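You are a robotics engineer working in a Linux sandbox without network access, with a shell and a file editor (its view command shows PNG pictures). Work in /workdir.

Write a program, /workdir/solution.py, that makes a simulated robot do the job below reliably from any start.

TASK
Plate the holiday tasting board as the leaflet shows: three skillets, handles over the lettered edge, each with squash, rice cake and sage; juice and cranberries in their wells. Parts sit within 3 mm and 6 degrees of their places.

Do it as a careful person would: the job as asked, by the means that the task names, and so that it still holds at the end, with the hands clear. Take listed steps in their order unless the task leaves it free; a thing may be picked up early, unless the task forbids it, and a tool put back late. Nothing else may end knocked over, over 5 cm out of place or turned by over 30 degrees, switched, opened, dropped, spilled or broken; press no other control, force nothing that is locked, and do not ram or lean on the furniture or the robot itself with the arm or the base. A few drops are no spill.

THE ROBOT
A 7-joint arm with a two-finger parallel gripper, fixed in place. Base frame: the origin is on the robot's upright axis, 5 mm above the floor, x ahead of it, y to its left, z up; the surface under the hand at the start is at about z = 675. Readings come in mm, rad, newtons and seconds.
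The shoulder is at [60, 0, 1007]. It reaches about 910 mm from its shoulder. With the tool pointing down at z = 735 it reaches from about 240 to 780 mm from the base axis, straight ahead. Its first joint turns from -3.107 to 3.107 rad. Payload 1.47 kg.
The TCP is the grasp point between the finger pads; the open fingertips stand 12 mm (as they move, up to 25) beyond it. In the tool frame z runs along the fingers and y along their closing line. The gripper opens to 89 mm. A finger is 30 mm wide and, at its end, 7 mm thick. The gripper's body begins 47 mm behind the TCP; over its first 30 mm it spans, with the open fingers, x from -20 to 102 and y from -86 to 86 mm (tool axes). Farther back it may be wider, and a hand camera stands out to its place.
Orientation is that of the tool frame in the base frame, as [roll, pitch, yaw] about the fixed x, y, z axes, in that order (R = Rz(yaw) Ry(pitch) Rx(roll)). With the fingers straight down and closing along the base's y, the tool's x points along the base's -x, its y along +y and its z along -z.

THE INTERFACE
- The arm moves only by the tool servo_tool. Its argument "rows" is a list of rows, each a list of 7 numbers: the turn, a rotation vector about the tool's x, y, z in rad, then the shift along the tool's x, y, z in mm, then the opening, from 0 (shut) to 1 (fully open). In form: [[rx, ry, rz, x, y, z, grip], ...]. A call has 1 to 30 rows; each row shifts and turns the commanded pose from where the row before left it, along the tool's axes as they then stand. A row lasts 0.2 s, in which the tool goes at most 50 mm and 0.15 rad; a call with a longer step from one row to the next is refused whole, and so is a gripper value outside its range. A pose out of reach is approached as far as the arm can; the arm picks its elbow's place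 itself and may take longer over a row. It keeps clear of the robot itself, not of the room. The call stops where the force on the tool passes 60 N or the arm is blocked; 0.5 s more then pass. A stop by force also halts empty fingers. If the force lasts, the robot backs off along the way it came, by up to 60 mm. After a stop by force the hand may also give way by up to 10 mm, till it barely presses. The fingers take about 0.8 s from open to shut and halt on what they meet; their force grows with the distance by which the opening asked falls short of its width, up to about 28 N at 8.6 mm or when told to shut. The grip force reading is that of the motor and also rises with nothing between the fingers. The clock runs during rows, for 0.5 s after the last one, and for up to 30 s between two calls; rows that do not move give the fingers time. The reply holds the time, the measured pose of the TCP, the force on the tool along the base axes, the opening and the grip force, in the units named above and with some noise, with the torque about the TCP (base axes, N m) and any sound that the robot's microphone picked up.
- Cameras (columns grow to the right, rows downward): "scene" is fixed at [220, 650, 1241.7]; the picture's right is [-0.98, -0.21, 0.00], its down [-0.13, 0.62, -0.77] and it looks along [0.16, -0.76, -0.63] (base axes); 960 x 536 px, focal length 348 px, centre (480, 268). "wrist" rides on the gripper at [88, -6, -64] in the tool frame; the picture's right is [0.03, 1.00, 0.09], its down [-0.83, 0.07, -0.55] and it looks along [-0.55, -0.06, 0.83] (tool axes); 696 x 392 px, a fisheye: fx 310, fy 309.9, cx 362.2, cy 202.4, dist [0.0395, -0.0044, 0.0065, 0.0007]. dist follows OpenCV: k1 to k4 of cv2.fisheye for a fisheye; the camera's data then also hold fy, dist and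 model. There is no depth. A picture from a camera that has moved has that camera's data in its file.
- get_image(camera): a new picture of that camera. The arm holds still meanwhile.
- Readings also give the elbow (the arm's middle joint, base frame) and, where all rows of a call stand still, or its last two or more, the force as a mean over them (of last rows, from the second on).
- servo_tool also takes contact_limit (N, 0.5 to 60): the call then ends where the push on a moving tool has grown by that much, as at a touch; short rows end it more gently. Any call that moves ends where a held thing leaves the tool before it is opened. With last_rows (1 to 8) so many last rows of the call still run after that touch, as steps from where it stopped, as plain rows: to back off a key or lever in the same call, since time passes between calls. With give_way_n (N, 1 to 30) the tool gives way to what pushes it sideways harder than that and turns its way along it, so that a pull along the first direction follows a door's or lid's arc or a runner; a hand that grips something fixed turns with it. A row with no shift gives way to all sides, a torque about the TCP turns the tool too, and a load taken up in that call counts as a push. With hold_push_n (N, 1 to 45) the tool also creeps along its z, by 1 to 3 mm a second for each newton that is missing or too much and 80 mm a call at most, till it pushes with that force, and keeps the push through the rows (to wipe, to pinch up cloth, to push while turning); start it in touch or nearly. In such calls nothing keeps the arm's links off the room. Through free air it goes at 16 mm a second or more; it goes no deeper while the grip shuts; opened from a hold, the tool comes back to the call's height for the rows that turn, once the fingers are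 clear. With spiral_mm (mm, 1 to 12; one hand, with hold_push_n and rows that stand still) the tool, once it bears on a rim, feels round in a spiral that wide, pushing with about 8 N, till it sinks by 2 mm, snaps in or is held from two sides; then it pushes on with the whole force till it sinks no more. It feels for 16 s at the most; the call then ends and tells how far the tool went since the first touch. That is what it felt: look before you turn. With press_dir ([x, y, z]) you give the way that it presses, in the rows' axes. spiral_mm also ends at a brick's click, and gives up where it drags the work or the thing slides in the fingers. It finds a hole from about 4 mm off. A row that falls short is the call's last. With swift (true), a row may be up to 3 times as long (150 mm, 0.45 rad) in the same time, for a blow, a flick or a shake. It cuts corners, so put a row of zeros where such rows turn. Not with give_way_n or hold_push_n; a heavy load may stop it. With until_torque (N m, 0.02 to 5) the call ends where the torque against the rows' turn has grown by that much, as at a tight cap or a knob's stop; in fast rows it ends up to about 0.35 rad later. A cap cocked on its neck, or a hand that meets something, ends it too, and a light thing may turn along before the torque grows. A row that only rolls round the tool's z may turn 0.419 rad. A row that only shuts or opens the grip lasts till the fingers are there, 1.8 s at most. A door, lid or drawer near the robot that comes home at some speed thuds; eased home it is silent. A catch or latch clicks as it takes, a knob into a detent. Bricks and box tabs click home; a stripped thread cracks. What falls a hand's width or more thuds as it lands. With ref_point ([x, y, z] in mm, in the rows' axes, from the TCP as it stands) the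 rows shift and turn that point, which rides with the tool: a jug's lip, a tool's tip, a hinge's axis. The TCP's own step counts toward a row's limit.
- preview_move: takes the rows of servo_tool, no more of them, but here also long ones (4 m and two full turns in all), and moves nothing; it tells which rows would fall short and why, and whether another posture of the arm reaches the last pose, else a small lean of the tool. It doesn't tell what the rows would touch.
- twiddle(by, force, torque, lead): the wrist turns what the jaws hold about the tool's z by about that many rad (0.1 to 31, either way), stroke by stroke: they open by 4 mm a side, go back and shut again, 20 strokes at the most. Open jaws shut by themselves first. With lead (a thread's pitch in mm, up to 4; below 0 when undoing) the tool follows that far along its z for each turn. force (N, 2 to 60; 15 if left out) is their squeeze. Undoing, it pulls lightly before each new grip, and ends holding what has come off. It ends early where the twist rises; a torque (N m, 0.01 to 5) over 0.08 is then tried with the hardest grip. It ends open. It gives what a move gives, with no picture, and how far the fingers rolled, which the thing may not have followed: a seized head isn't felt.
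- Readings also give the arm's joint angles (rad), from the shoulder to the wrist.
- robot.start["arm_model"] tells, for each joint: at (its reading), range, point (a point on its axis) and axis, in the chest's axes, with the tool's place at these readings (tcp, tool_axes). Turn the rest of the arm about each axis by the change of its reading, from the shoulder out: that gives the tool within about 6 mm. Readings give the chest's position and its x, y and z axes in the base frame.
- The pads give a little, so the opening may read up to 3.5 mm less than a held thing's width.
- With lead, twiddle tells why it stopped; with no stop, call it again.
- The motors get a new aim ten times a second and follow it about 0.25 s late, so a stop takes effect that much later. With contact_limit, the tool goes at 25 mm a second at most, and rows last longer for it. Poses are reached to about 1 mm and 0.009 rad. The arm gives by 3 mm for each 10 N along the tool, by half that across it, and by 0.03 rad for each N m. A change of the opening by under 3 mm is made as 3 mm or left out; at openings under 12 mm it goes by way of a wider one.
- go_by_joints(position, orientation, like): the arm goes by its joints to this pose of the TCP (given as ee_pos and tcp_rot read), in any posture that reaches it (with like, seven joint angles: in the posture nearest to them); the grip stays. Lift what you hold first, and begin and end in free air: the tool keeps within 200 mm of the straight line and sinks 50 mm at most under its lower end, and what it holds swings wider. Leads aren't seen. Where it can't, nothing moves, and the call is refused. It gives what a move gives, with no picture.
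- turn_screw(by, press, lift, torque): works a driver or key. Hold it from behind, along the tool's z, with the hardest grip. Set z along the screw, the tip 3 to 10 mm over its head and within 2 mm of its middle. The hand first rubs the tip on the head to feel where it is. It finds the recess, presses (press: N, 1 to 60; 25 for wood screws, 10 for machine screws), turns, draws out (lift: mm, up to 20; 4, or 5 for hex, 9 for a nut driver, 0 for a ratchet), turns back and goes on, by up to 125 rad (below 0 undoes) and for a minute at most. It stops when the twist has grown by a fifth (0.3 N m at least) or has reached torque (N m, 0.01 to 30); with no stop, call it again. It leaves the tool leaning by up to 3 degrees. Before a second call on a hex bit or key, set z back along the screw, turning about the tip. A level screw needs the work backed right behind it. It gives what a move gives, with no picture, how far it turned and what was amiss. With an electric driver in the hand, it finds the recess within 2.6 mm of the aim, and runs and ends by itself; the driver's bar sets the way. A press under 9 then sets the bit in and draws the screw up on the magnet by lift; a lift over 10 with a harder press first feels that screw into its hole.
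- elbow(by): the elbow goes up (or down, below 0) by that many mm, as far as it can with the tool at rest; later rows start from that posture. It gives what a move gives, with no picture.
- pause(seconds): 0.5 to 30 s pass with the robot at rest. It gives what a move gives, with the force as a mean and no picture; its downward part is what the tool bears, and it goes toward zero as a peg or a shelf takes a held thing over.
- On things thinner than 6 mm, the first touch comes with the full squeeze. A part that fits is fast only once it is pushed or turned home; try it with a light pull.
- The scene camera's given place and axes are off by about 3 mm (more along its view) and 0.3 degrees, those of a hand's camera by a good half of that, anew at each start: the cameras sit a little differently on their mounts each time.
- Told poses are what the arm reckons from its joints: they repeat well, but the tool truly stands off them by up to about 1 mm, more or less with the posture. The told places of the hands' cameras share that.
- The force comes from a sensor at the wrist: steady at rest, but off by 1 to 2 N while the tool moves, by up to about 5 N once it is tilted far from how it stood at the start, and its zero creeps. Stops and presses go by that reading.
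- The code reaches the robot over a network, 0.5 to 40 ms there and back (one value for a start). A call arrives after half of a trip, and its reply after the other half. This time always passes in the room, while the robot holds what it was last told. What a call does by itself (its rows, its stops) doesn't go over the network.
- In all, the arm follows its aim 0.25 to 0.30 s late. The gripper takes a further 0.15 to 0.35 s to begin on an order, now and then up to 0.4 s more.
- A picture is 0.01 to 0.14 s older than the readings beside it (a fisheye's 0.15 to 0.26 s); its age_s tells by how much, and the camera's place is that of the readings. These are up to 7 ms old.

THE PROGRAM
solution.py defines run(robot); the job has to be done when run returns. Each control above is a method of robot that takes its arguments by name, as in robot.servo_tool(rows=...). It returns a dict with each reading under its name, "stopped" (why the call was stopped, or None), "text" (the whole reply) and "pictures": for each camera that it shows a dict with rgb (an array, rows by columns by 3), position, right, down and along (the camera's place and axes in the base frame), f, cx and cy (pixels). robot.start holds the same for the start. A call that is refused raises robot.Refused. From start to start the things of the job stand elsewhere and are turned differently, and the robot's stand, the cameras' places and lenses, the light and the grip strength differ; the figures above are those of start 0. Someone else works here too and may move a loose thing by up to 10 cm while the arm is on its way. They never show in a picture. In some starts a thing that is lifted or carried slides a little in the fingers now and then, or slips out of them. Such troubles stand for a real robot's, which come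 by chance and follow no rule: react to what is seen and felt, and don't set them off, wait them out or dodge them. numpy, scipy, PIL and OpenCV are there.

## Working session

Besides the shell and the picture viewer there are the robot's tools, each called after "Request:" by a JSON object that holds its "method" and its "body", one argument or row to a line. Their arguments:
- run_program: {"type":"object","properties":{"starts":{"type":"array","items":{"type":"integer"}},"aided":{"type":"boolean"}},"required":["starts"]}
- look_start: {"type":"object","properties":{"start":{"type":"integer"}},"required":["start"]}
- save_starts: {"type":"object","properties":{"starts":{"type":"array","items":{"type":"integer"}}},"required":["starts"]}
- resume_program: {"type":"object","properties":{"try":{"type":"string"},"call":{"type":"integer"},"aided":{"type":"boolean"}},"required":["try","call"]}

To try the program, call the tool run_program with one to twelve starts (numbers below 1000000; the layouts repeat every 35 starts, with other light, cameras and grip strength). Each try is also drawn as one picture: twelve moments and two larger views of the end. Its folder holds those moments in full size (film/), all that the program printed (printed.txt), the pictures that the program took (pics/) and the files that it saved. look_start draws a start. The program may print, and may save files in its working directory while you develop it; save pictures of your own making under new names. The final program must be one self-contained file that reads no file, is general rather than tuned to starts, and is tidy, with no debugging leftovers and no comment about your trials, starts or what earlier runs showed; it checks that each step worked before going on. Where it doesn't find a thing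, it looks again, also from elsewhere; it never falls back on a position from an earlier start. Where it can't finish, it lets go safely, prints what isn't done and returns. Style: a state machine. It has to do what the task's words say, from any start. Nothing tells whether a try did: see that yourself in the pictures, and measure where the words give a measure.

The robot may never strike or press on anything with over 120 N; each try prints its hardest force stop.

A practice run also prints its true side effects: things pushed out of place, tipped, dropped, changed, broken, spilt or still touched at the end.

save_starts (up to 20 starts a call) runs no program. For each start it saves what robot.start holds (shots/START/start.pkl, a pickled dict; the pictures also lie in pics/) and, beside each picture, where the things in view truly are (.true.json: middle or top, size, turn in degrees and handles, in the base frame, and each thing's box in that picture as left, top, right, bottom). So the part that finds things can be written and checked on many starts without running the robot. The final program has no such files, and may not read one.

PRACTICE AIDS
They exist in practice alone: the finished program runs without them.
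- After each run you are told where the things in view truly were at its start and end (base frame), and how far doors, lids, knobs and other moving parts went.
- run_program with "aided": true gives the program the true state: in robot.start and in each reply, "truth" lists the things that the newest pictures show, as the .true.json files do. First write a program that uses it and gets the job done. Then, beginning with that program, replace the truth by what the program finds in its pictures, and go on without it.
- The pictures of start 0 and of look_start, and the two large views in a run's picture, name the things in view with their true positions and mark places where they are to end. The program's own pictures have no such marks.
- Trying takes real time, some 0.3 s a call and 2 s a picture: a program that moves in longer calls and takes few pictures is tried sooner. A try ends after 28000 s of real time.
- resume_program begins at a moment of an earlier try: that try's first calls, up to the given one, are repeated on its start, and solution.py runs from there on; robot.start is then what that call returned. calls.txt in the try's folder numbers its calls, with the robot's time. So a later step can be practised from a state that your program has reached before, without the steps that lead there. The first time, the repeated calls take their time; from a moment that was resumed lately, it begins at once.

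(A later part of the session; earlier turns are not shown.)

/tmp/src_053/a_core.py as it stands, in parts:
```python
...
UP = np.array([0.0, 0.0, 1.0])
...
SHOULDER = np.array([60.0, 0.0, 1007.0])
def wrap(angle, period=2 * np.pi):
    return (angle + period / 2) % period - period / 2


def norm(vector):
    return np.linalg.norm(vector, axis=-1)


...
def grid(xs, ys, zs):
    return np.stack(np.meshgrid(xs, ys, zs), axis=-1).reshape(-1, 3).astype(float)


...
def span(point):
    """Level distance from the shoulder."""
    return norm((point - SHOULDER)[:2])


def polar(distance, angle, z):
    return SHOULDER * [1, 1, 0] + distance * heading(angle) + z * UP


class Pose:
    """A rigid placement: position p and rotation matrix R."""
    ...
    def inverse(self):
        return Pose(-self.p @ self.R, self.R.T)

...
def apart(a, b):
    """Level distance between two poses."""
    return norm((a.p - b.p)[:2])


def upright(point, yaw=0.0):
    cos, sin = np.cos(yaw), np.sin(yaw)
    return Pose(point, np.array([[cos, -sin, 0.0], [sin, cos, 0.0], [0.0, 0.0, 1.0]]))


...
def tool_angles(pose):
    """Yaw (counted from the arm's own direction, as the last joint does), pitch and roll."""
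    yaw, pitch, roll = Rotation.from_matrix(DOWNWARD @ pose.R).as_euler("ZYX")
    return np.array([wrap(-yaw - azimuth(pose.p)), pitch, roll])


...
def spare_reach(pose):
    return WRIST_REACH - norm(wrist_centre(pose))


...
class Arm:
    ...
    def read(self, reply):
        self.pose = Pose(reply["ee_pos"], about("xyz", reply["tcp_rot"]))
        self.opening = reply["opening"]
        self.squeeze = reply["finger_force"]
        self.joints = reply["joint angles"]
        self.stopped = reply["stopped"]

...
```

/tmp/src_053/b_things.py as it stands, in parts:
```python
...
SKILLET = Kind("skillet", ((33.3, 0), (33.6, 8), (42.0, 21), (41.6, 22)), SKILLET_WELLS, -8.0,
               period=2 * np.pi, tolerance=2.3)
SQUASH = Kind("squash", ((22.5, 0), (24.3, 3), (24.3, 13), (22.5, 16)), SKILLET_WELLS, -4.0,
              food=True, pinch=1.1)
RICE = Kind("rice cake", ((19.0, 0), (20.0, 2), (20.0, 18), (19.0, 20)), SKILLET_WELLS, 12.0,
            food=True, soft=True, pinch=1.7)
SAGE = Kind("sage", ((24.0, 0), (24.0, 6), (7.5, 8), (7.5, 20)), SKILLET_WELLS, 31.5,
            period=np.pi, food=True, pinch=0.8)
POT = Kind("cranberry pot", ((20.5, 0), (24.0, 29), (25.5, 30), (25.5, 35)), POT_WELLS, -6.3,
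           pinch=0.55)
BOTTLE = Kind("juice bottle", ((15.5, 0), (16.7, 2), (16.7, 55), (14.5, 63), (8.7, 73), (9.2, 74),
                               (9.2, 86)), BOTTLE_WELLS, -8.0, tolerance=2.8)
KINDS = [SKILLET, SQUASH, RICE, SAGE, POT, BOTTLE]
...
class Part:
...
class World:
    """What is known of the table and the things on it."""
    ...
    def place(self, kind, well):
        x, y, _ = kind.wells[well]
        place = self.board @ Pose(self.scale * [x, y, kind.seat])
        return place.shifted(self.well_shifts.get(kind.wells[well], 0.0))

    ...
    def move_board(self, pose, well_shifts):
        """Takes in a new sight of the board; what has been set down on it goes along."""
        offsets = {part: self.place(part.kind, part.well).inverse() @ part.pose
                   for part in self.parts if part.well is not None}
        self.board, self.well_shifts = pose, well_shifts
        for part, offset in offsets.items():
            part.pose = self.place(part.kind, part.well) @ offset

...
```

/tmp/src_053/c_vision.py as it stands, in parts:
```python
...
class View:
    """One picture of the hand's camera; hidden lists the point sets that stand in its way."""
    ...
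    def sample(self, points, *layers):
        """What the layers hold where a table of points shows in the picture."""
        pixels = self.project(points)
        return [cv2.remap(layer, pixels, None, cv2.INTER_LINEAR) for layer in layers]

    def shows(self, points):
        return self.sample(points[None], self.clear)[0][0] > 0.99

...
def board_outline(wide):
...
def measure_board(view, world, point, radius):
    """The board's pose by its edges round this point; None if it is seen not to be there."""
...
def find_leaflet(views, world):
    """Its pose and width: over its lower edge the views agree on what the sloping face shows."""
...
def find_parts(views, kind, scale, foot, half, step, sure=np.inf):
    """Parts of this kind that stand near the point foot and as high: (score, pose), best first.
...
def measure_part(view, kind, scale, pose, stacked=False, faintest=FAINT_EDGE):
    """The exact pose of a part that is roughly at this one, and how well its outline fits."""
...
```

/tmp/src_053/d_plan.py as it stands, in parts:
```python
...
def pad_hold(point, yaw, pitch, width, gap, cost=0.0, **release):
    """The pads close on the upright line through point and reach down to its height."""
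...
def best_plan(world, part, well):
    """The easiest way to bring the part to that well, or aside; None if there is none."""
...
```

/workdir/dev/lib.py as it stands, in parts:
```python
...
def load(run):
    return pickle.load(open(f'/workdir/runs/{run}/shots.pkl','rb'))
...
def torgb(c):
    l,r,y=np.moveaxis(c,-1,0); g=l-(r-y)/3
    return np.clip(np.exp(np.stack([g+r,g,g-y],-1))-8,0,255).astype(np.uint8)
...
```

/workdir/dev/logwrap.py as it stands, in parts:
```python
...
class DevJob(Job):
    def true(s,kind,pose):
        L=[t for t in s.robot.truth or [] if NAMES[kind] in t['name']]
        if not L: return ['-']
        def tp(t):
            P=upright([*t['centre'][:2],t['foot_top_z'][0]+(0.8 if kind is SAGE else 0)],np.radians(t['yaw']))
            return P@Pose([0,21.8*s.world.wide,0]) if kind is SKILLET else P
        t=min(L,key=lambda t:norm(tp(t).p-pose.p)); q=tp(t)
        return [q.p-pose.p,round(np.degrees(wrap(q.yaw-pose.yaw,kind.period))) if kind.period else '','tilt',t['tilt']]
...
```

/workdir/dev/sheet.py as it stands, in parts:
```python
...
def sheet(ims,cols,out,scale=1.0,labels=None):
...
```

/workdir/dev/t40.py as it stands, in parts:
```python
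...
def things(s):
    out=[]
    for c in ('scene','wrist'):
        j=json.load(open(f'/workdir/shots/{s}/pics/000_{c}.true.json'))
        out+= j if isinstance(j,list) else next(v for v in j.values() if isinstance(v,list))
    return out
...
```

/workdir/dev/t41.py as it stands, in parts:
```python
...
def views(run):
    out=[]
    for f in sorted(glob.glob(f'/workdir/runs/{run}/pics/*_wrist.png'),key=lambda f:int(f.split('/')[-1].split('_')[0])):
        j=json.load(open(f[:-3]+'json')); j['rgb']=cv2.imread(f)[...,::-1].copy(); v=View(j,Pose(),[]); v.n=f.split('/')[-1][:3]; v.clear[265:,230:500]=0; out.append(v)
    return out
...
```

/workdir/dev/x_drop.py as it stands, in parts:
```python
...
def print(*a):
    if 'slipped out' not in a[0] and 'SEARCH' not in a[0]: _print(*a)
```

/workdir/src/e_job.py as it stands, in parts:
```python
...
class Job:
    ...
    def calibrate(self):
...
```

```bash
cd /workdir && cat dev/t41.py; cat dev/sheet.py; python3 - <<'E'
import json,glob,numpy as np
for f in sorted(glob.glob('runs/053_start293/pics/*_wrist.json')):
    j=json.load(open(f)); n=f.split('/')[-1][:3]
    if int(n)>400: print(n,np.round(j['position']).astype(int),np.round(j['along'],2),end=' | ')
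E
head -3 runs/053_start293/calls.txt
```

```text
import json,io,contextlib
with contextlib.redirect_stdout(io.StringIO()):
    from t40 import D,things
from lib import *
def views(run):
    out=[]
    for f in sorted(glob.glob(f'/workdir/runs/{run}/pics/*_wrist.png'),key=lambda f:int(f.split('/')[-1].split('_')[0])):
        j=json.load(open(f[:-3]+'json')); j['rgb']=cv2.imread(f)[...,::-1].copy(); v=View(j,Pose(),[]); v.n=f.split('/')[-1][:3]; v.clear[265:,230:500]=0; out.append(v)
    return out
for s in [int(a) for a in sys.argv[1:]] or D:
    A=np.array([r.split() for r in D[s].split(';')],float); b=[x for x in things(s) if 'board' in x['name']][0]
    V=views(f'047_start{s}'); B0=upright([*A[0,:2],b['foot_top_z'][1]],np.radians(A[0,3])); w0=max(b['size'][:2])/320; tall=[x for x in things(s) if 'bottle' in x['name']][0]['size'][2]/86
    use=[v for v in V[1:14] if v.shows(B0@board_outline(w0).points).mean()>0.5 and norm((v.pose.p-B0.p)[:2])<250]
    B,w,mount,worst=calibrate(use,B0,w0,True)
    for v in V: v.pose=v.told@mount
    W=World(); W.board=Pose(B0.p+np.clip(B.p-B0.p,-.5,.5),B.R); W.wide=w; W.tall=tall
    out=[]
    for k,kind in enumerate([SKILLET,BOTTLE,SQUASH,RICE,SAGE]):
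        e=[]
        for q in A[1+k::5]:
            P=upright(q[:3],np.radians(q[3]))@Pose([0,21.8*w*(kind is SKILLET),0])
            e.append(min((apart(P,W.place(kind,i)),i) for i in range(3)))
        out.append(kind.name[:5]+' '+' '.join('%.1f'%x for x,_ in sorted(e,key=lambda x:x[1])))
    print(s,'yaw %.2f (told %d)'%(np.degrees(B.yaw),A[0,3]),(B.p-B0.p)[:2],'len %.1f/%d'%(320*w,320*w0),'|',' | '.join(out))
    if len(sys.argv)>1:
        W.board=B; W.parts=[Part(k,W.place(k,i),i,True) for k in STACK for i in range(3)]
        for i in range(3):
          for kind in (SKILLET,SQUASH,RICE):
            g=W.place(kind,i); L=[]
            for v in V:
                if apart(v.pose,g)<0.62*(v.pose.p-g.p)[2]<200:
                    p,share=measure_part(v,kind,W.scale,g,True,faintest=PLAIN_EDGE if kind is not RICE else FAINT_EDGE); sb=measure_board(v,W,g.p,140)
                    if share>0.8 and sb is not None and sb is not B: L.append((p.p-sb@B.inverse()@g.p)[:2])
            if L: print('   ',i,kind.name,len(L),'views',np.median(L,0),'-> %.1f'%norm(np.median(L,0)),'sd',np.std(L,0))
import pickle,sys,cv2,numpy as np
def sheet(ims,cols,out,scale=1.0,labels=None):
    ims=[np.ascontiguousarray(i).copy() for i in ims]
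    if scale!=1: ims=[cv2.resize(i,None,fx=scale,fy=scale,interpolation=cv2.INTER_AREA if scale<1 else cv2.INTER_CUBIC) for i in ims]
    h=max(i.shape[0] for i in ims); w=max(i.shape[1] for i in ims)
    ims=[i if i.ndim==3 else np.dstack([i]*3) for i in ims]
    ims=[cv2.copyMakeBorder(i,0,h-i.shape[0]+2,0,w-i.shape[1]+2,cv2.BORDER_CONSTANT) for i in ims]
    if labels:
        for i,l in zip(ims,labels): cv2.putText(i,str(l),(3,12),0,0.4,(255,255,0),1)
    while len(ims)%cols: ims.append(np.zeros_like(ims[0]))
    cv2.imwrite(out,np.vstack([np.hstack(ims[i:i+cols]) for i in range(0,len(ims),cols)])[...,::-1])
if __name__=='__main__':
    S=pickle.load(open(sys.argv[1]+'/shots.pkl','rb')); tags=sys.argv[2].split(',')
    L=[(i,s) for i,s in enumerate(S) if s['tag'] in tags]
    sheet([s['pic']['rgb'] for i,s in L],int(sys.argv[3]),'/tmp/s.png',float(sys.argv[4]),[f"{i} {s['tag']}" for i,s in L])
407 [455 -52 979] [-0.28 -0.   -0.96] | 410 [581 202 944] [-0.27  0.1  -0.96] | 414 [659 181 889] [-0.52  0.17 -0.83] | 421 [ 484 -190  914] [-0.5   0.24 -0.83] | 431 [ 442 -172  975] [-0.42  0.21 -0.88] | 434 [ 434 -172 1104] [ 0.23  0.16 -0.96] | 437 [ 443 -174 1103] [-0.24  0.14 -0.96] | 441 [ 442 -166 1104] [-0.03 -0.28 -0.96] | 444 [ 443 -173  975] [-0.42  0.21 -0.88] | 447 [ 440 -176  975] [-0.39  0.26 -0.88] | 451 [ 480 -200  922] [-0.46  0.31 -0.83] | 457 [ 484 -191  915] [-0.5   0.24 -0.83] | 466 [ 441 -173  976] [-0.42  0.2  -0.89] | 469 [673 186 943] [-0.26  0.1  -0.96] | 473 [751 164 888] [-0.52  0.17 -0.83] | 478 [751 164 881] [-0.52  0.17 -0.83] | 481 [ 442 -298  916] [-0.5   0.24 -0.83] | 482 [ 442 -298  916] [-0.5   0.24 -0.83] | 497 [ 367 -267  979] [-0.25  0.14 -0.96] | 500 [ 367 -268  978] [-0.18  0.22 -0.96] | 504 [ 424 -325  923] [-0.37  0.41 -0.83] | 510 [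 429 -317  915] [-0.42  0.37 -0.83] | 519 [ 365 -266  979] [-0.2   0.2  -0.96] | 522 [528 310 945] [-0.26  0.11 -0.96] | 526 [605 286 890] [-0.52  0.19 -0.83] | 532 [ 483 -127  937] [-0.18  0.52 -0.83] | 541 [ 453  -51 1001] [-0.08  0.27 -0.96] | 544 [622 290 943] [-0.28  0.06 -0.96] | 548 [703 276 888] [-0.54  0.12 -0.83] | 555 [ 438 -234  938] [-0.18  0.52 -0.83] | 566 [ 408 -159 1001] [-0.08  0.27 -0.96] | 569 [ 407 -161 1001] [-0.08  0.27 -0.96] | 573 [ 438 -235  945] [-0.18  0.52 -0.83] | 579 [ 438 -233  937] [-0.18  0.52 -0.83] | 587 [ 408 -157 1001] [-0.08  0.27 -0.96] | 590 [717 269 943] [-0.28  0.03 -0.96] | 595 [790 268 900] [-0.45  0.04 -0.89] | 602 [ 390 -332  947] [-0.14  0.42 -0.89] | 612 [ 363 -266 1000] [-0.08  0.28 -0.96] | 615 [ 627 -591  996] [-0.08  0.12 -0.99] | 619 [ 657 -620  934] [ 0.14 -0.09 -0.99] | 625 [ 628 -590  996] [-0.07  0.11 -0.99] | 628 [ 498 -556 1069] [-0.17  0.22 -0.96] | 631 [ 598 -459 1069] [-0.17  0.22 -0.96] | 635 [ -84 -526 1086] [-0.01 -0.17 -0.99] | 638 [  57 -458 1076] [ 0.03  0.16 -0.99] | 641 [  57 -379 1070] [ 0.03  0.28 -0.96] | 644 [ 199 -528 1086] [ 0.07 -0.15 -0.99] | 647 [ 288 -398 1076] [-0.05  0.16 -0.99] | 650 [ 248 -330 1069] [-0.11  0.26 -0.96] | 653 [ 445 -388 1086] [ 0.13 -0.09 -0.99] | 656 [ 456 -231 1075] [-0.13  0.11 -0.99] | 659 [ 387 -192 1069] [-0.23  0.17 -0.96] | 662 [ 587 -143 1086] [ 0.16 -0.01 -0.99] | 665 [ 518   -2 1076] [-0.16  0.03 -0.99] | 669 [ 440   -2 1069] [-0.28  0.03 -0.96] | 672 [ 588  139 1086] [ 0.15  0.07 -0.99] | 675 [ 459  228 1075] [-0.16 -0.06 -0.99] | 678 [ 390  188 1069] [-0.26 -0.11 -0.96] | 681 [ 448  385 1087] [ 0.09  0.13 -0.99] | 684 [ 291  396 1076] [-0.11 -0.13 -0.99] | 687 [ 252  327 1069] [-0.17 -0.23 -0.96] | 691 [ 499 -557 1070] [-0.17  0.22 -0.96] | 694 [ 599 -459 1069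] [-0.17  0.22 -0.96] | 698 [ -60 -444 1077] [ 0.07  0.15 -0.99] | 701 [ -40 -367 1070] [ 0.1   0.26 -0.96] | 704 [  58 -546 1087] [ 0.03 -0.16 -0.99] | 707 [ 177 -443 1077] [-0.01  0.16 -0.99] | 711 [ 157 -367 1069] [-0.05  0.27 -0.96] | 714 [ 330 -474 1087] [ 0.11 -0.13 -0.99] | 717 [ 382 -326 1076] [-0.1   0.14 -0.99] | 720 [ 328 -270 1069] [-0.18  0.22 -0.96] | 723 [ 531 -275 1086] [ 0.15 -0.05 -0.99] | 726 [ 502 -121 1076] [-0.15  0.07 -0.99] | 729 [ 426 -100 1069] [-0.26  0.1  -0.96] | 732 [ 606   -2 1086] [ 0.16  0.03 -0.99] | 735 [ 504  117 1075] [-0.17 -0.02 -0.99] | 738 [ 427   96 1070] [-0.28 -0.04 -0.96] | 741 [ 535  271 1086] [ 0.12  0.11 -0.99] | 744 [ 386  322 1075] [-0.14 -0.1  -0.99] | 747 [ 330  267 1069] [-0.22 -0.18 -0.96] | 750 [ 335  471 1086] [ 0.05  0.16 -0.99] | 754 [ 499 -556 1070] [-0.17  0.22 -0.96] | 758 [ 599 -459 1070] [-0.17  0.22 -0.96] | 762 [ -83 -527 1087] [-0.01 -0.17 -0.99] | 765 [  58 -459 1076] [ 0.03  0.16 -0.99] | 768 [  58 -380 1070] [ 0.03  0.28 -0.96] | 771 [ 200 -528 1087] [ 0.07 -0.15 -0.99] | 774 [ 288 -398 1076] [-0.06  0.16 -0.99] | 777 [ 248 -330 1069] [-0.11  0.26 -0.96] | 780 [ 445 -388 1086] [ 0.14 -0.09 -0.99] | 783 [ 456 -231 1075] [-0.13  0.11 -0.99] | 786 [ 388 -191 1069] [-0.23  0.17 -0.96] | 789 [ 587 -144 1087] [ 0.17 -0.01 -0.99] | 792 [ 519   -2 1076] [-0.17  0.03 -0.99] | 795 [ 439   -2 1070] [-0.28  0.03 -0.96] | 798 [ 588  139 1087] [ 0.15  0.07 -0.99] | 801 [ 458  227 1076] [-0.16 -0.06 -0.99] | 804 [ 390  188 1069] [-0.26 -0.12 -0.96] | 807 [ 447  385 1086] [ 0.1   0.13 -0.99] | 810 [ 291  396 1076] [-0.11 -0.13 -0.99] | 814 [ 252  327 1069] [-0.17 -0.23 -0.96] | 818 [ 296 -592 1029] [-0.12  0.26 -0.96] | 822 [ 336 -661  959] [-0.25  0.49 -0.83] | 828 [ 548 -261  966] [-0.31  0.46 -0.83] | 842 [ 499 -198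 1043] [-0.15  0.24 -0.96] | 846 [ 502 -583 1027] [-0.23  0.17 -0.96] | 850 [ 550 -610  981] [-0.23  0.17 -0.96] | 857 [ 578 -154  988] [-0.25  0.14 -0.96] | 871 [ 526 -132 1043] [-0.25  0.14 -0.96] | 874 [ 368 -732 1027] [-0.11  0.26 -0.96] | 878 [ 388 -767  990] [-0.04  0.13 -0.99] | 886 [574 -99 999] [-0.06  0.12 -0.99] | 898 [ 550  -67 1043] [-0.14  0.24 -0.96] | 901 [ 434 -172 1103] [ 0.24  0.16 -0.96] | 904 [ 442 -174 1104] [-0.24  0.14 -0.96] | 907 [ 441 -165 1103] [-0.03 -0.28 -0.96] | 910 [ 454  -53 1001] [-0.27  0.07 -0.96] | 913 [ 409 -159 1001] [-0.24  0.14 -0.96] | 916 [ 363 -266 1001] [-0.19  0.21 -0.96] | 919 [ 498 -196 1044] [-0.25  0.14 -0.96] | 922 [ 526 -132 1044] [-0.26  0.11 -0.96] | 925 [ 553  -67 1043] [-0.28  0.07 -0.96] | 1 3.6 s go_by_joints
2 4.4 s servo_tool
3 4.4 s preview_move
```

Request:
{"method": "save_starts", "body": {
  "starts": [290,291,292,293,294,295,296,297,298,299]
}}

```text
shots/290: start.pkl, pics/000_scene.true.json, pics/000_wrist.true.json
shots/291: start.pkl, pics/000_scene.true.json, pics/000_wrist.true.json
shots/292: start.pkl, pics/000_scene.true.json, pics/000_wrist.true.json
shots/293: start.pkl, pics/000_scene.true.json, pics/000_wrist.true.json
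shots/294: start.pkl, pics/000_scene.true.json, pics/000_wrist.true.json
shots/295: start.pkl, pics/000_scene.true.json, pics/000_wrist.true.json
shots/296: start.pkl, pics/000_scene.true.json, pics/000_wrist.true.json
shots/297: start.pkl, pics/000_scene.true.json, pics/000_wrist.true.json
shots/298: start.pkl, pics/000_scene.true.json, pics/000_wrist.true.json
shots/299: start.pkl, pics/000_scene.true.json, pics/000_wrist.true.json
```

```bash
cd /workdir/dev && python3 - <<'E'
import cv2
from sheet import sheet
ns=['615','619','625','628','631','650']
sheet([cv2.imread(f'/workdir/runs/053_start293/pics/{n}_wrist.png')[...,::-1] for n in ns],2,'/tmp/s.png',1.0,ns)
E
```

```text
(no output)
```

View /tmp/s.png

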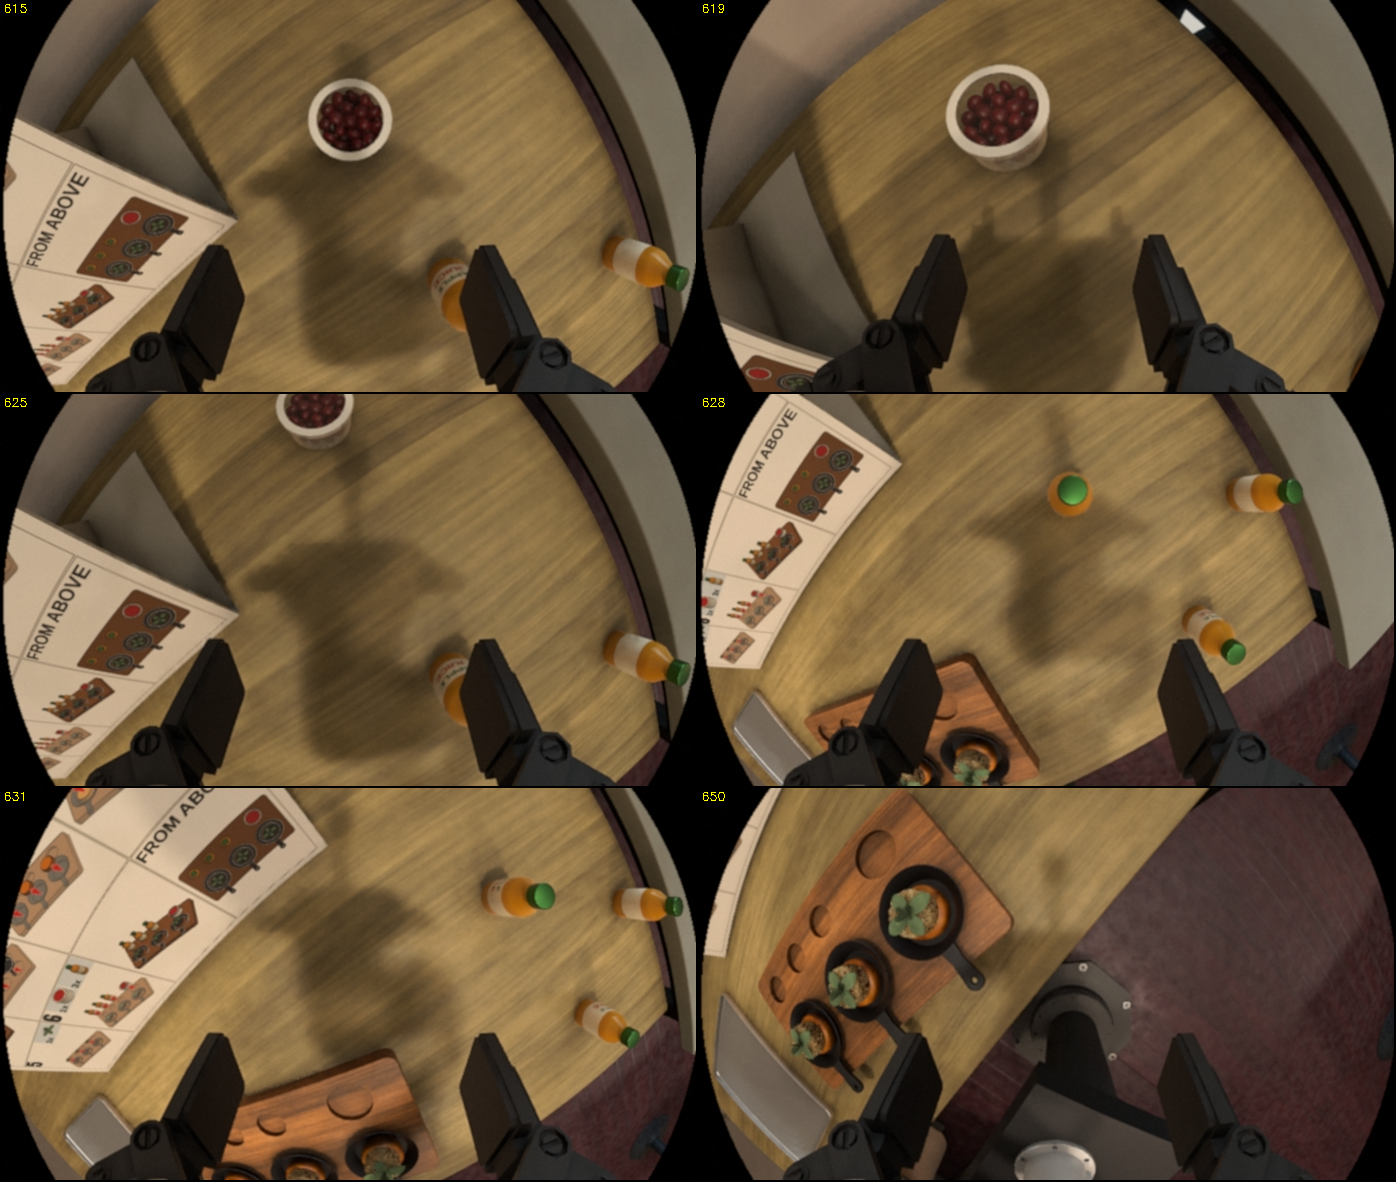

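```bash
cd /workdir; cd dev && cat t40.py | cut -c1-260 | sed -n '1,4p;14,40p'; cat > t45.py <<'E'
import sys; sys.argv=sys.argv[:1]
src=open('t41.py').read(); exec(src[:src.index('for s in [int')])
V=views('053_start293'); N={v.n:v for v in V}
b=[x for x in things(293) if 'board' in x['name']][0]; B0=upright([439,-169,b['foot_top_z'][1]],np.radians(-113)); w0=max(b['size'][:2])/320
use=[v for v in V[1:21] if v.shows(B0@board_outline(w0).points).mean()>0.4 and norm((v.pose.p-B0.p)[:2])<250]
W=World(); W.board,W.wide,mount,_=calibrate(use,B0,w0,True); W.tall=[x for x in things(293) if 'bottle' in x['name']][0]['size'][2]/86
W.table=b['foot_top_z'][0]
for v in V: v.pose=v.told@mount
W.leaflet,W.leaflet_width=find_leaflet(V[1:15],W)
W.table_spots=[np.array([*x['centre'][:2],W.table]) for x in things(293) if 'bottle' in x['name'] or 'skillet' in x['name']]
if __name__=='__main__':
  print(W.table,W.scale,W.leaflet.p,W.leaflet_width)
  for n in ('615','619','625'):
    for s,p in find_parts([N[n]],POT,W.scale,np.array([640,-600,W.table]),150,1.0,sure=.8)[:1]:
        q,sh=measure_part(N[n],POT,W.scale,p); part=Part(POT,q); W.parts=[part]; pl=best_plan(W,part,0); pa=best_plan(W,part,None)
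        print(n,round(s,2),q.p,span(q.p),sh,pl and (pl.cost,tool_angles(pl.pick),spare_reach(pl.pick)),pa and pa.cost)
E
python3 t45.py
```

```text
import json,numpy as np
# order: board; then 3 x (skillet, bottle, squash, rice, sage): x y z yaw
D={
25:"498 -67 722 -90;446 37 736 -90;556 -67 769 99;470 -171 737 6;469 39 756 -106;469 37 776 -89;447 -67 736 -90;555 -4 769 -141;469 38 737 -66;470 -67 756 -151;469 -67 776 -90;447 -172 736 -90;556 60 769 -87;470 -66 737 -71;471 -171 756 -106;470 -172 776 -90",
def things(s):
    out=[]
    for c in ('scene','wrist'):
        j=json.load(open(f'/workdir/shots/{s}/pics/000_{c}.true.json'))
        out+= j if isinstance(j,list) else next(v for v in j.values() if isinstance(v,list))
    return out
R=lambda a:np.array([[np.cos(np.radians(a)),-np.sin(np.radians(a))],[np.sin(np.radians(a)),np.cos(np.radians(a))]])
for s,t in D.items():
    A=np.array([r.split() for r in t.split(';')],float); b=[x for x in things(s) if 'board' in x['name']][0]
    w=max(b['size'][:2])/320; B=A[0]; out=[]; worst=0; wa=0
    for k,name in enumerate(['skillet','bottle','squash','rice','sage']):
        W=np.array([(0,55.7),(-61.3,55.7),(-122.6,55.7)] if name=='bottle' else [(-102,-28),(0,-28),(102,-28)])*w
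        e=[];used=set()
        for q in A[1+k::5]:
            p=q[:2]+(R(q[3])@[0,21.8*w] if name=='skillet' else 0)
            d=np.linalg.norm(W-R(B[3]).T@(p-B[:2]),axis=1); used.add(d.argmin()); e.append(d.min())
            per={'skillet':360,'sage':180}.get(name)
            if per: wa=max(wa,abs((q[3]-B[3]+per/2)%per-per/2))
        assert len(used)==3 and np.ptp(A[1+k::5,2])<=1
        worst=max(worst,*e); out.append(name+' '+' '.join('%.1f'%x for x in e))
    print(s,'worst %.1f mm %.0f deg |'%(worst,wa),' | '.join(out))
753.0 [1.14 1.14 1.13] [ 698.03 -256.71  753.  ] 488.0
615 0.95 [ 651.48 -611.01  753.  ] 850.3967195063864 0.925 (np.float64(7.783378033393096), array([0.02, 0.75, 0.  ]), np.float64(14.04798815355457)) 7.803380105460981
```

```bash
cd /workdir/dev && cat > t46.py <<'E'
exec(open('t45.py').read().replace("__name__=='__main__'","False"))
import lib; lib.FARTHEST=1100
print([(x['name'],x['centre']) for x in things(293) if 'pot' in x['name'] or 'cran' in x['name']])
for v in V:
    if norm((v.pose.p-[650,-610,0])[:2])<480:
      for s,p in find_parts([v],POT,W.scale,np.array([640,-600,W.table]),220,1.0,sure=.8)[:1]:
        q,sh=measure_part(v,POT,W.scale,p); print(v.n,round(s,2),q.p,'span %.0f'%span(q.p),'dist %.0f'%norm(q.p+25*UP-SHOULDER),round(sh,2))
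for pitch in np.arange(0.6,1.5,0.1):
    h=pad_hold(18*W.tall*UP,0,pitch,57,12)
    print(round(pitch,1),max(d for d in range(700,1000) if spare_reach(upright(polar(d,0,W.table))@h.tool)>0))
E
python3 t46.py; for s in 13 48 118 153 223; do ls -d ../runs/*_start$s; done
```

```text
[]
012 0.8 [ 651.6 -613.2  753. ] span 852 dist 882 0.6
045 0.87 [ 653.94 -611.55  753.  ] span 853 dist 883 0.86
154 0.91 [ 652.97 -612.19  753.  ] span 852 dist 883 0.93
168 0.48 [ 559.03 -412.11  753.  ] span 647 dist 687 0.36
171 0.48 [ 557.72 -400.1   753.  ] span 639 dist 678 0.23
206 0.95 [ 652.4 -612.3  753. ] span 852 dist 882 0.89
615 0.95 [ 651.48 -611.01  753.  ] span 850 dist 881 0.92
619 0.95 [ 732.64 -652.45  753.  ] span 937 dist 965 0.86
625 0.54 [ 733.54 -653.14  753.  ] span 938 dist 966 0.79
714 0.75 [ 737.48 -654.75  753.  ] span 942 dist 970 0.78
0.6 842
0.7 857
0.8 870
0.9 879
1.0 884
1.1 886
1.2 883
1.3 876
1.4 882
../runs/022_start13
../runs/023_start13
../runs/024_start13
../runs/052_start13
../runs/024_start48
../runs/040_start118
../runs/046_start153
../runs/050_start223
../runs/052_start223
```

```bash
cd /workdir; cd dev && cat > ends.py <<'E'
# run -> start -> end truth; order: board; then 3 x (skillet, bottle, squash, rice, sage): x y z yaw
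ENDS={'053':{
290:"393 -151 778 -136;433 -40 793 -136;434 -192 826 -64;449 -57 794 -12;448 -56 813 -28;449 -57 833 -136;358 -113 793 -136;479 -148 826 74;373 -130 794 -143;375 -130 813 -39;373 -131 833 -136;281 -188 793 -135;525 -103 826 -47;298 -205 794 35;298 -205 813 108;297 -205 833 -135",
291:"515 -75 671 -92;467 -74 684 -92;575 45 715 -63;492 27 685 117;491 27 703 76;490 26 722 -92;470 28 684 -92;571 -78 715 -27;488 -75 685 106;488 -75 703 139;487 -75 722 -92;463 -174 684 -92;573 -16 715 -108;485 -174 685 37;485 -175 703 63;485 -176 722 -92",
292:"436 129 674 -15;315 107 688 -15;452 187 719 113;320 128 689 -74;321 128 706 0;321 130 726 -15;422 77 688 -15;388 204 719 -94;428 101 689 -109;428 100 706 -169;428 100 726 -15;527 48 688 -17;324 221 719 -110;535 71 689 8;534 70 706 -42;535 71 726 -15",
294:"449 6 670 -82;388 96 683 -82;494 72 712 -93;409 100 684 62;409 100 701 -102;409 99 718 -82;400 0 683 -82;501 13 712 144;422 3 684 165;421 3 701 14;422 3 718 -82;414 -98 683 -83;487 131 712 17;436 -95 684 26;436 -95 701 162;436 -96 718 -82",
295:"478 95 684 107;497 211 696 107;441 17 724 110;537 2 697 -48;536 3 713 -111;537 2 730 -73;560 10 696 107;423 79 724 48;507 104 697 -145;506 104 713 124;507 103 730 -73;529 111 696 107;460 -44 724 -34;475 205 697 87;475 205 713 -125;476 205 730 -73",
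296:"562 58 787 -87;502 166 800 -87;615 193 830 113;526 168 801 -24;525 167 818 6;526 166 837 -87;508 55 800 -87;619 127 830 -3;533 56 801 119;532 56 818 153;532 56 837 -87;513 -55 800 -87;623 60 830 42;538 -54 801 -173;537 -54 818 171;537 -55 837 -87",
297:"524 233 702 -74;477 220 715 -74;575 248 744 113;472 319 716 149;471 319 732 -15;471 318 750 -74;505 127 715 -74;559 304 744 -3;498 226 716 -80;497 226 732 106;498 225 750 -74;451 313 715 -76;542 359 744 -124;525 133 716 11;526 133 732 172;526 132 750 -75",
298:"537 112 712 -2;635 59 726 -2;479 168 757 102;437 89 727 130;439 88 745 112;438 88 764 -2;436 67 726 -2;420 170 757 -89;536 85 727 -1;537 85 745 101;538 85 764 -2;535 63 726 -2;540 167 757 -152;635 81 727 -122;636 81 745 37;636 81 764 -2",
299:"447 36 737 -94;384 -71 751 -93;517 166 783 85;424 150 752 -62;423 150 770 -176;423 149 789 -94;392 40 751 -93;509 32 783 44;417 39 752 80;416 38 770 78;416 38 789 -94;400 151 751 -94;511 99 783 144;410 -72 752 -16;408 -73 770 136;409 -73 789 -94"},
}
E
cat t42.py
cat > verify.py <<'E'
"""verify.py RUN [starts]: errors from the end truth, with the board's yaw from the run's last pictures"""
import json
from ends import ENDS
from lib import *
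def things(s):
    out=[]
    for c in ('scene','wrist'):
        j=json.load(open(f'/workdir/shots/{s}/pics/000_{c}.true.json'))
        out+= j if isinstance(j,list) else next(v for v in j.values() if isinstance(v,list))
    return out
def views(run,sel):
    out=[]
    for f in sorted(glob.glob(f'/workdir/runs/{run}/pics/*_wrist.png'),key=lambda f:int(f.split('/')[-1].split('_')[0]))[sel]:
        j=json.load(open(f[:-3]+'json')); j['rgb']=cv2.imread(f)[...,::-1].copy(); v=View(j,Pose(),[]); v.clear[240:,90:255]=0; v.clear[240:,465:630]=0; out.append(v)
    return out
run=sys.argv[1]; ims=[]; names=[]
for s in [int(a) for a in sys.argv[2:]] or ENDS[run]:
    A=np.array([r.split() for r in ENDS[run][s].split(';')],float); b=[x for x in things(s) if 'board' in x['name']][0]
    V=views(f'{run}_start{s}',slice(-10,None)); B0=upright([*A[0,:2],b['foot_top_z'][1]],np.radians(A[0,3])); w0=max(b['size'][:2])/320
    B,w,mount,worst=calibrate(V[:3],B0,w0,True)
    for v in V: v.pose=v.told@mount
    W=World(); W.board=Pose(B0.p+np.clip(B.p-B0.p,-.5,.5),B.R); W.wide=w0; W.tall=[x for x in things(s) if 'bottle' in x['name']][0]['size'][2]/86
    out=[]; wa=0; wd=0
    for k,kind in enumerate([SKILLET,BOTTLE,SQUASH,RICE,SAGE]):
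        e=[]
        for q in A[1+k::5]:
            P=upright(q[:3],np.radians(q[3]))@Pose([0,21.8*w*(kind is SKILLET),0])
            e.append(min((apart(P,W.place(kind,i)),i) for i in range(3)))
            if kind.period: wa=max(wa,abs(np.degrees(wrap(P.yaw-B.yaw,kind.period))))
        assert {i for _,i in e}=={0,1,2} and np.ptp(A[1+k::5,2])<=1,(s,kind.name)
        wd=max(wd,max(e)[0]); out.append(kind.name[:5]+' '+' '.join('%.1f'%x for x,_ in sorted(e,key=lambda x:x[1])))
    W.board=B; W.wide=w; g=W.place(POT,0); v=min(V[3:],key=lambda v:apart(v.pose,g)); p,share=measure_part(v,POT,W.scale,g,True)
    print(s,'worst %.1f mm %.1f deg | yaw %.2f (%d) |'%(wd,wa,np.degrees(B.yaw),A[0,3]),' | '.join(out),'| pot %.1f (%.2f)'%(apart(p,g),share))
    P=B@(w*grid(np.arange(-175,175,.8),np.arange(100,-125,-.8),[0]).reshape(-1,438,3))
    ims.append(torgb(V[1].sample(P,V[1].colour)[0])); names.append(s)
sheet(ims,3,'/tmp/s.png',1.0,names)
E
python3 verify.py 053
```

```text
import sys; sys.argv=sys.argv[:1]
src=open('t41.py').read(); exec(src[:src.index('for s in [int')])
strips=[]
for s in D:
    A=np.array([r.split() for r in D[s].split(';')],float); b=[x for x in things(s) if 'board' in x['name']][0]
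    V=views(f'047_start{s}'); B0=upright([*A[0,:2],b['foot_top_z'][1]],np.radians(A[0,3])); w0=max(b['size'][:2])/320; tall=[x for x in things(s) if 'bottle' in x['name']][0]['size'][2]/86
    use=[v for v in V[1:19] if v.shows(B0@board_outline(w0).points).mean()>0.4 and norm((v.pose.p-B0.p)[:2])<250]
    B,w,mount,worst=calibrate(use,B0,w0,True)
    for v in V: v.pose=v.told@mount
    W=World(); W.board=B; W.wide=w; W.tall=tall; W.parts=[Part(k,W.place(k,i),i,True) for k in KINDS for i in range(len(k.wells))]
    g=W.place(POT,0); L=[]
    for v in V[-12:]:
        if apart(v.pose,g)<0.62*(v.pose.p-g.p)[2]:
            p,share=measure_part(v,POT,W.scale,g,True); sb=measure_board(v,W,g.p,140)
            if share>0.7 and sb is not None and sb is not B: L.append((p.p-sb@B.inverse()@g.p)[:2])
    print(s,'pot',len(L),'views %.1f mm'%norm(np.median(L,0)),'sd',np.std(L,0))
    row=[]
    for side in (-1,1):
        X,Z=np.meshgrid(-side*np.linspace(-160,160,640),np.linspace(4,-26,60)); P=B@(np.stack([X,0*X+90*side,Z],-1)*W.scale)
        def q(v):
            d=v.pose.p-P[30,320]; return v.shows(P[30,160:480]).mean()**4*side*(d@B.R[:,1])/norm(d)**2
        v=max(V,key=q); im=torgb(v.sample(P,v.colour)[0]).astype(float); row.append(np.clip(im*110/im.mean(),0,255).astype(np.uint8)[...,::-1])
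    t=np.hstack([np.zeros((60,50,3),np.uint8),row[0],np.zeros((60,12,3),np.uint8),row[1]]); cv2.putText(t,str(s),(4,38),0,0.9,(0,255,255),2); strips+=[t,0*t[:6]]
cv2.imwrite('/tmp/edges.png',np.vstack(strips))Traceback (most recent call last):
  File "/workdir/dev/verify.py", line 30, in <module>
    assert {i for _,i in e}=={0,1,2} and np.ptp(A[1+k::5,2])<=1,(s,kind.name)
           ^^^^^^^^^^^^^^^^^^^^^^^^^^^^^^^^^^^^^^^^^^^^^^^^^^^^
AssertionError: (290, 'skillet')
```

View /tmp/s.png

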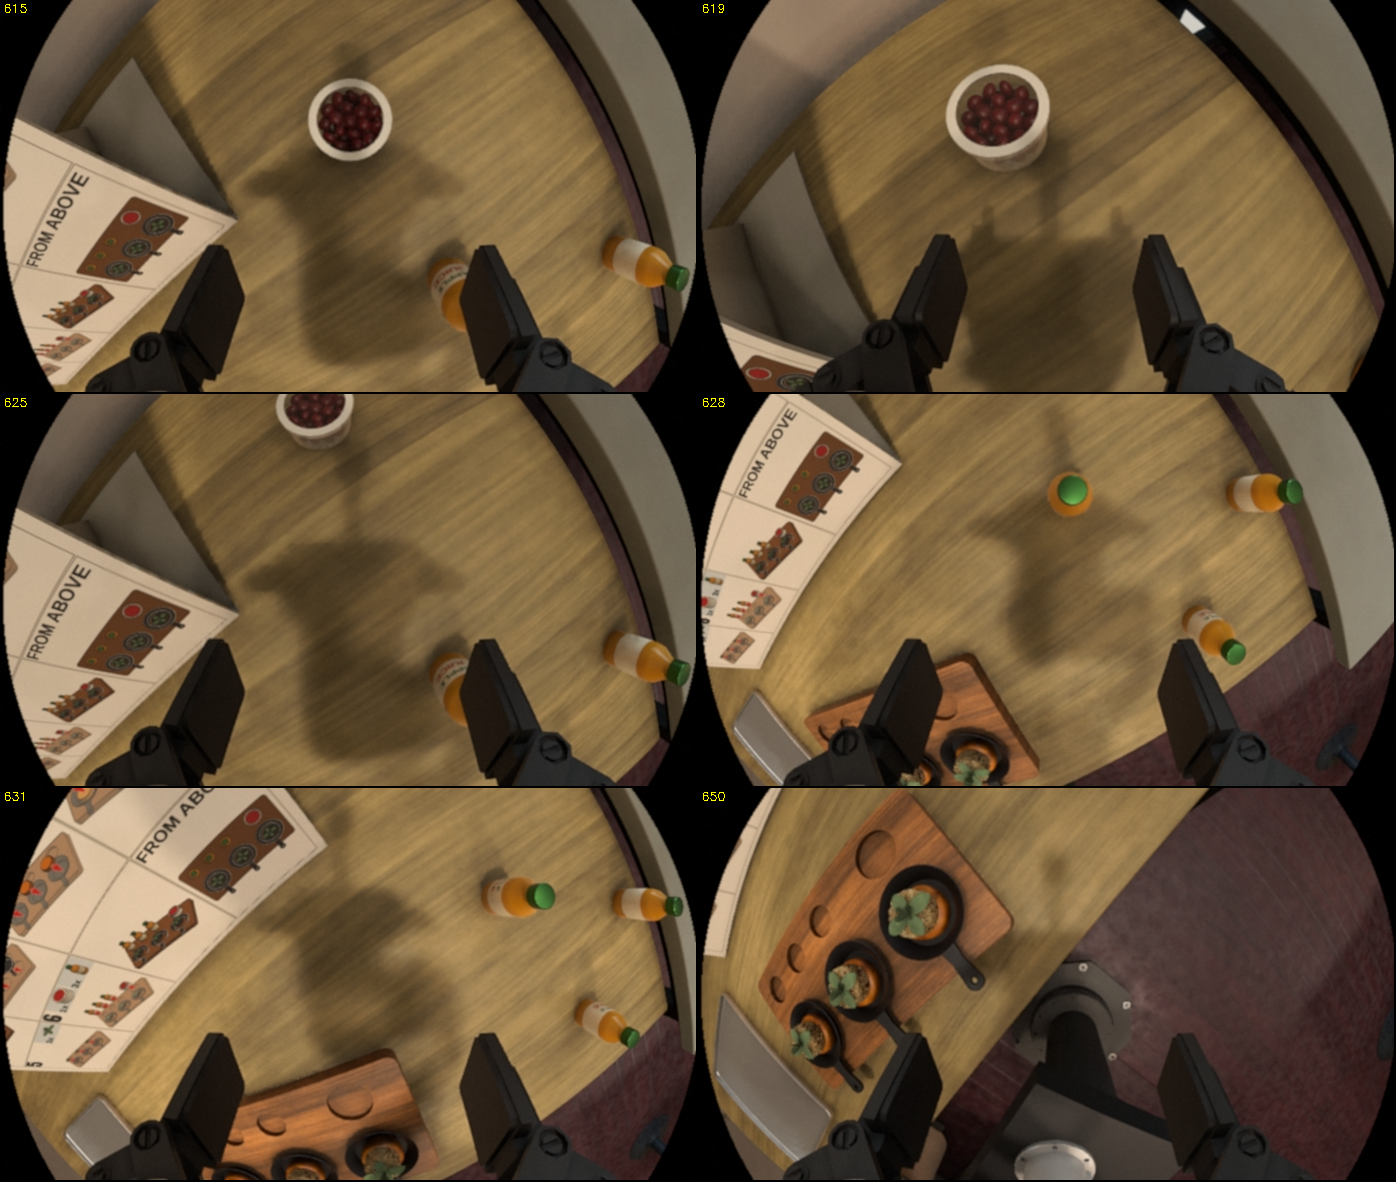

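```bash
cd /workdir/dev && python3 - <<'E'
s=open('verify.py').read()
old=s[s.index("    V=views(f'{run}_start{s}',slice(-10,None))"):s.index("    out=[]; wa=0")]
new='''    V=views(f'{run}_start{s}',slice(-10,None)); B0=upright([*A[0,:2],b['foot_top_z'][1]],np.radians(A[0,3])); w0=max(b['size'][:2])/320
    S0=upright([*b['centre'][:2],b['foot_top_z'][1]],np.radians(b['yaw']))
    use=[v for v in views(f'{run}_start{s}',slice(1,16)) if v.shows(S0@board_outline(w0).points).mean()>0.5 and norm((v.pose.p-S0.p)[:2])<250]
    S,w,mount,worst=calibrate(use,S0,w0,True)
    for v in V: v.pose=v.told@mount
    W=World(); W.wide=w; W.tall=[x for x in things(s) if 'bottle' in x['name']][0]['size'][2]/86
    W.board=S if apart(S0,B0)<1.5 else B0
    W.parts=[Part(k,W.place(k,i),i,True) for k in KINDS for i in range(len(k.wells))]
    for _ in range(2):
        L=[W.board.inverse()@m for v in V[:3] if (m:=measure_board(v,W,W.board.p,np.inf)) is not None]
        W.move_board(W.board@upright(np.mean([l.p for l in L],0),np.mean([l.yaw for l in L])),{})
    B=W.board; W.board=Pose(B0.p+np.clip(B.p-B0.p,-.5,.5),B.R); W.wide=w0
'''
s=s.replace(old,new).replace("| yaw %.2f (%d) |'%(wd,wa,np.degrees(B.yaw),A[0,3])","| yaw %.2f>%.2f (%d) |'%(wd,wa,np.degrees(S.yaw),np.degrees(B.yaw),A[0,3])").replace("'/tmp/s.png'","'/tmp/v.png'")
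open('verify.py','w').write(s)
E
python3 verify.py 053
```

```text
290 worst 2.4 mm 0.6 deg | yaw -135.56>-135.56 (-136) | skill 0.7 1.5 0.5 | juice 0.7 0.5 1.2 | squas 1.1 0.5 1.0 | rice  0.5 2.4 1.0 | sage 1.1 0.7 0.8 | pot 0.2 (0.69)
291 worst 1.4 mm 0.0 deg | yaw -91.98>-92.00 (-92) | skill 1.1 0.7 0.5 | juice 0.8 1.0 1.4 | squas 1.1 0.5 1.3 | rice  0.9 0.5 0.7 | sage 1.4 1.0 1.0 | pot 0.5 (0.93)
292 worst 2.3 mm 1.4 deg | yaw -15.41>-15.56 (-15) | skill 1.3 0.3 0.6 | juice 0.7 0.6 1.3 | squas 2.3 1.5 1.4 | rice  1.5 0.5 0.0 | sage 1.5 0.5 1.4 | pot 0.0 (0.00)
294 worst 1.9 mm 0.6 deg | yaw -82.40>-82.35 (-82) | skill 1.9 0.8 0.4 | juice 1.2 0.6 0.9 | squas 1.0 0.3 1.2 | rice  1.0 0.7 1.2 | sage 1.9 0.3 1.5 | pot 1.0 (0.95)
295 worst 2.2 mm 0.1 deg | yaw 107.20>107.09 (107) | skill 2.1 2.2 1.5 | juice 0.9 0.7 1.0 | squas 1.1 1.7 0.9 | rice  0.4 0.7 0.9 | sage 1.1 2.0 1.8 | pot 1.3 (0.98)
296 worst 1.8 mm 0.2 deg | yaw -87.20>-87.20 (-87) | skill 0.9 0.4 0.8 | juice 1.0 0.9 1.8 | squas 0.8 1.2 0.7 | rice  1.6 0.6 0.4 | sage 1.5 0.6 0.9 | pot 0.3 (0.93)
297 worst 1.3 mm 2.3 deg | yaw -73.96>-73.70 (-74) | skill 0.8 1.0 0.2 | juice 0.7 1.1 0.9 | squas 1.3 0.3 0.4 | rice  0.4 1.0 0.9 | sage 0.7 0.7 1.1 | pot 0.4 (0.93)
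298 worst 2.1 mm 0.1 deg | yaw -2.04>-2.08 (-2) | skill 0.4 0.3 0.8 | juice 1.7 0.5 0.1 | squas 1.1 0.7 0.3 | rice  2.0 1.2 0.9 | sage 1.0 2.1 0.9 | pot 1.2 (0.93)
299 worst 2.0 mm 0.6 deg | yaw -93.64>-93.63 (-94) | skill 0.7 0.4 1.3 | juice 2.0 0.5 1.4 | squas 1.1 1.1 1.2 | rice  0.5 0.4 1.1 | sage 0.5 0.4 0.4 | pot 1.2 (0.86)
```

View /tmp/v.png

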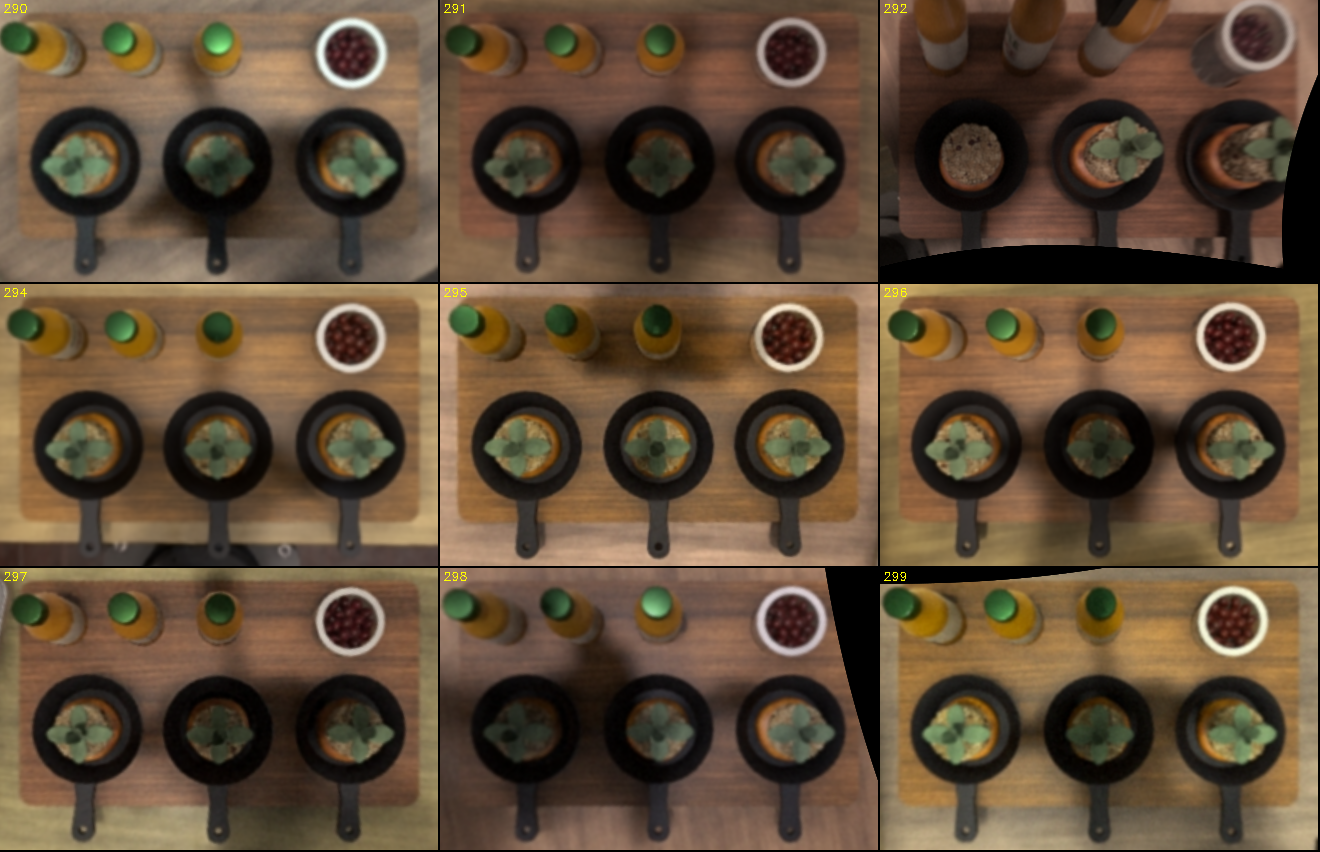

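```bash
cd /workdir/dev && sed -i 's/v=min(V\[3:\],key=lambda v:apart(v.pose,g));/v=V[6];/' verify.py && python3 verify.py 053 | sed 's/| yaw.*| pot/| pot/'
```

```text
290 worst 2.4 mm 0.6 deg | pot 0.2 (0.69)
291 worst 1.4 mm 0.0 deg | pot 0.5 (0.93)
292 worst 2.3 mm 1.4 deg | pot 1.8 (0.89)
294 worst 1.9 mm 0.6 deg | pot 1.0 (0.95)
295 worst 2.2 mm 0.1 deg | pot 1.3 (0.98)
296 worst 1.8 mm 0.2 deg | pot 0.3 (0.93)
297 worst 1.3 mm 2.3 deg | pot 0.4 (0.93)
298 worst 2.1 mm 0.1 deg | pot 1.2 (0.93)
299 worst 2.0 mm 0.6 deg | pot 1.2 (0.86)
```

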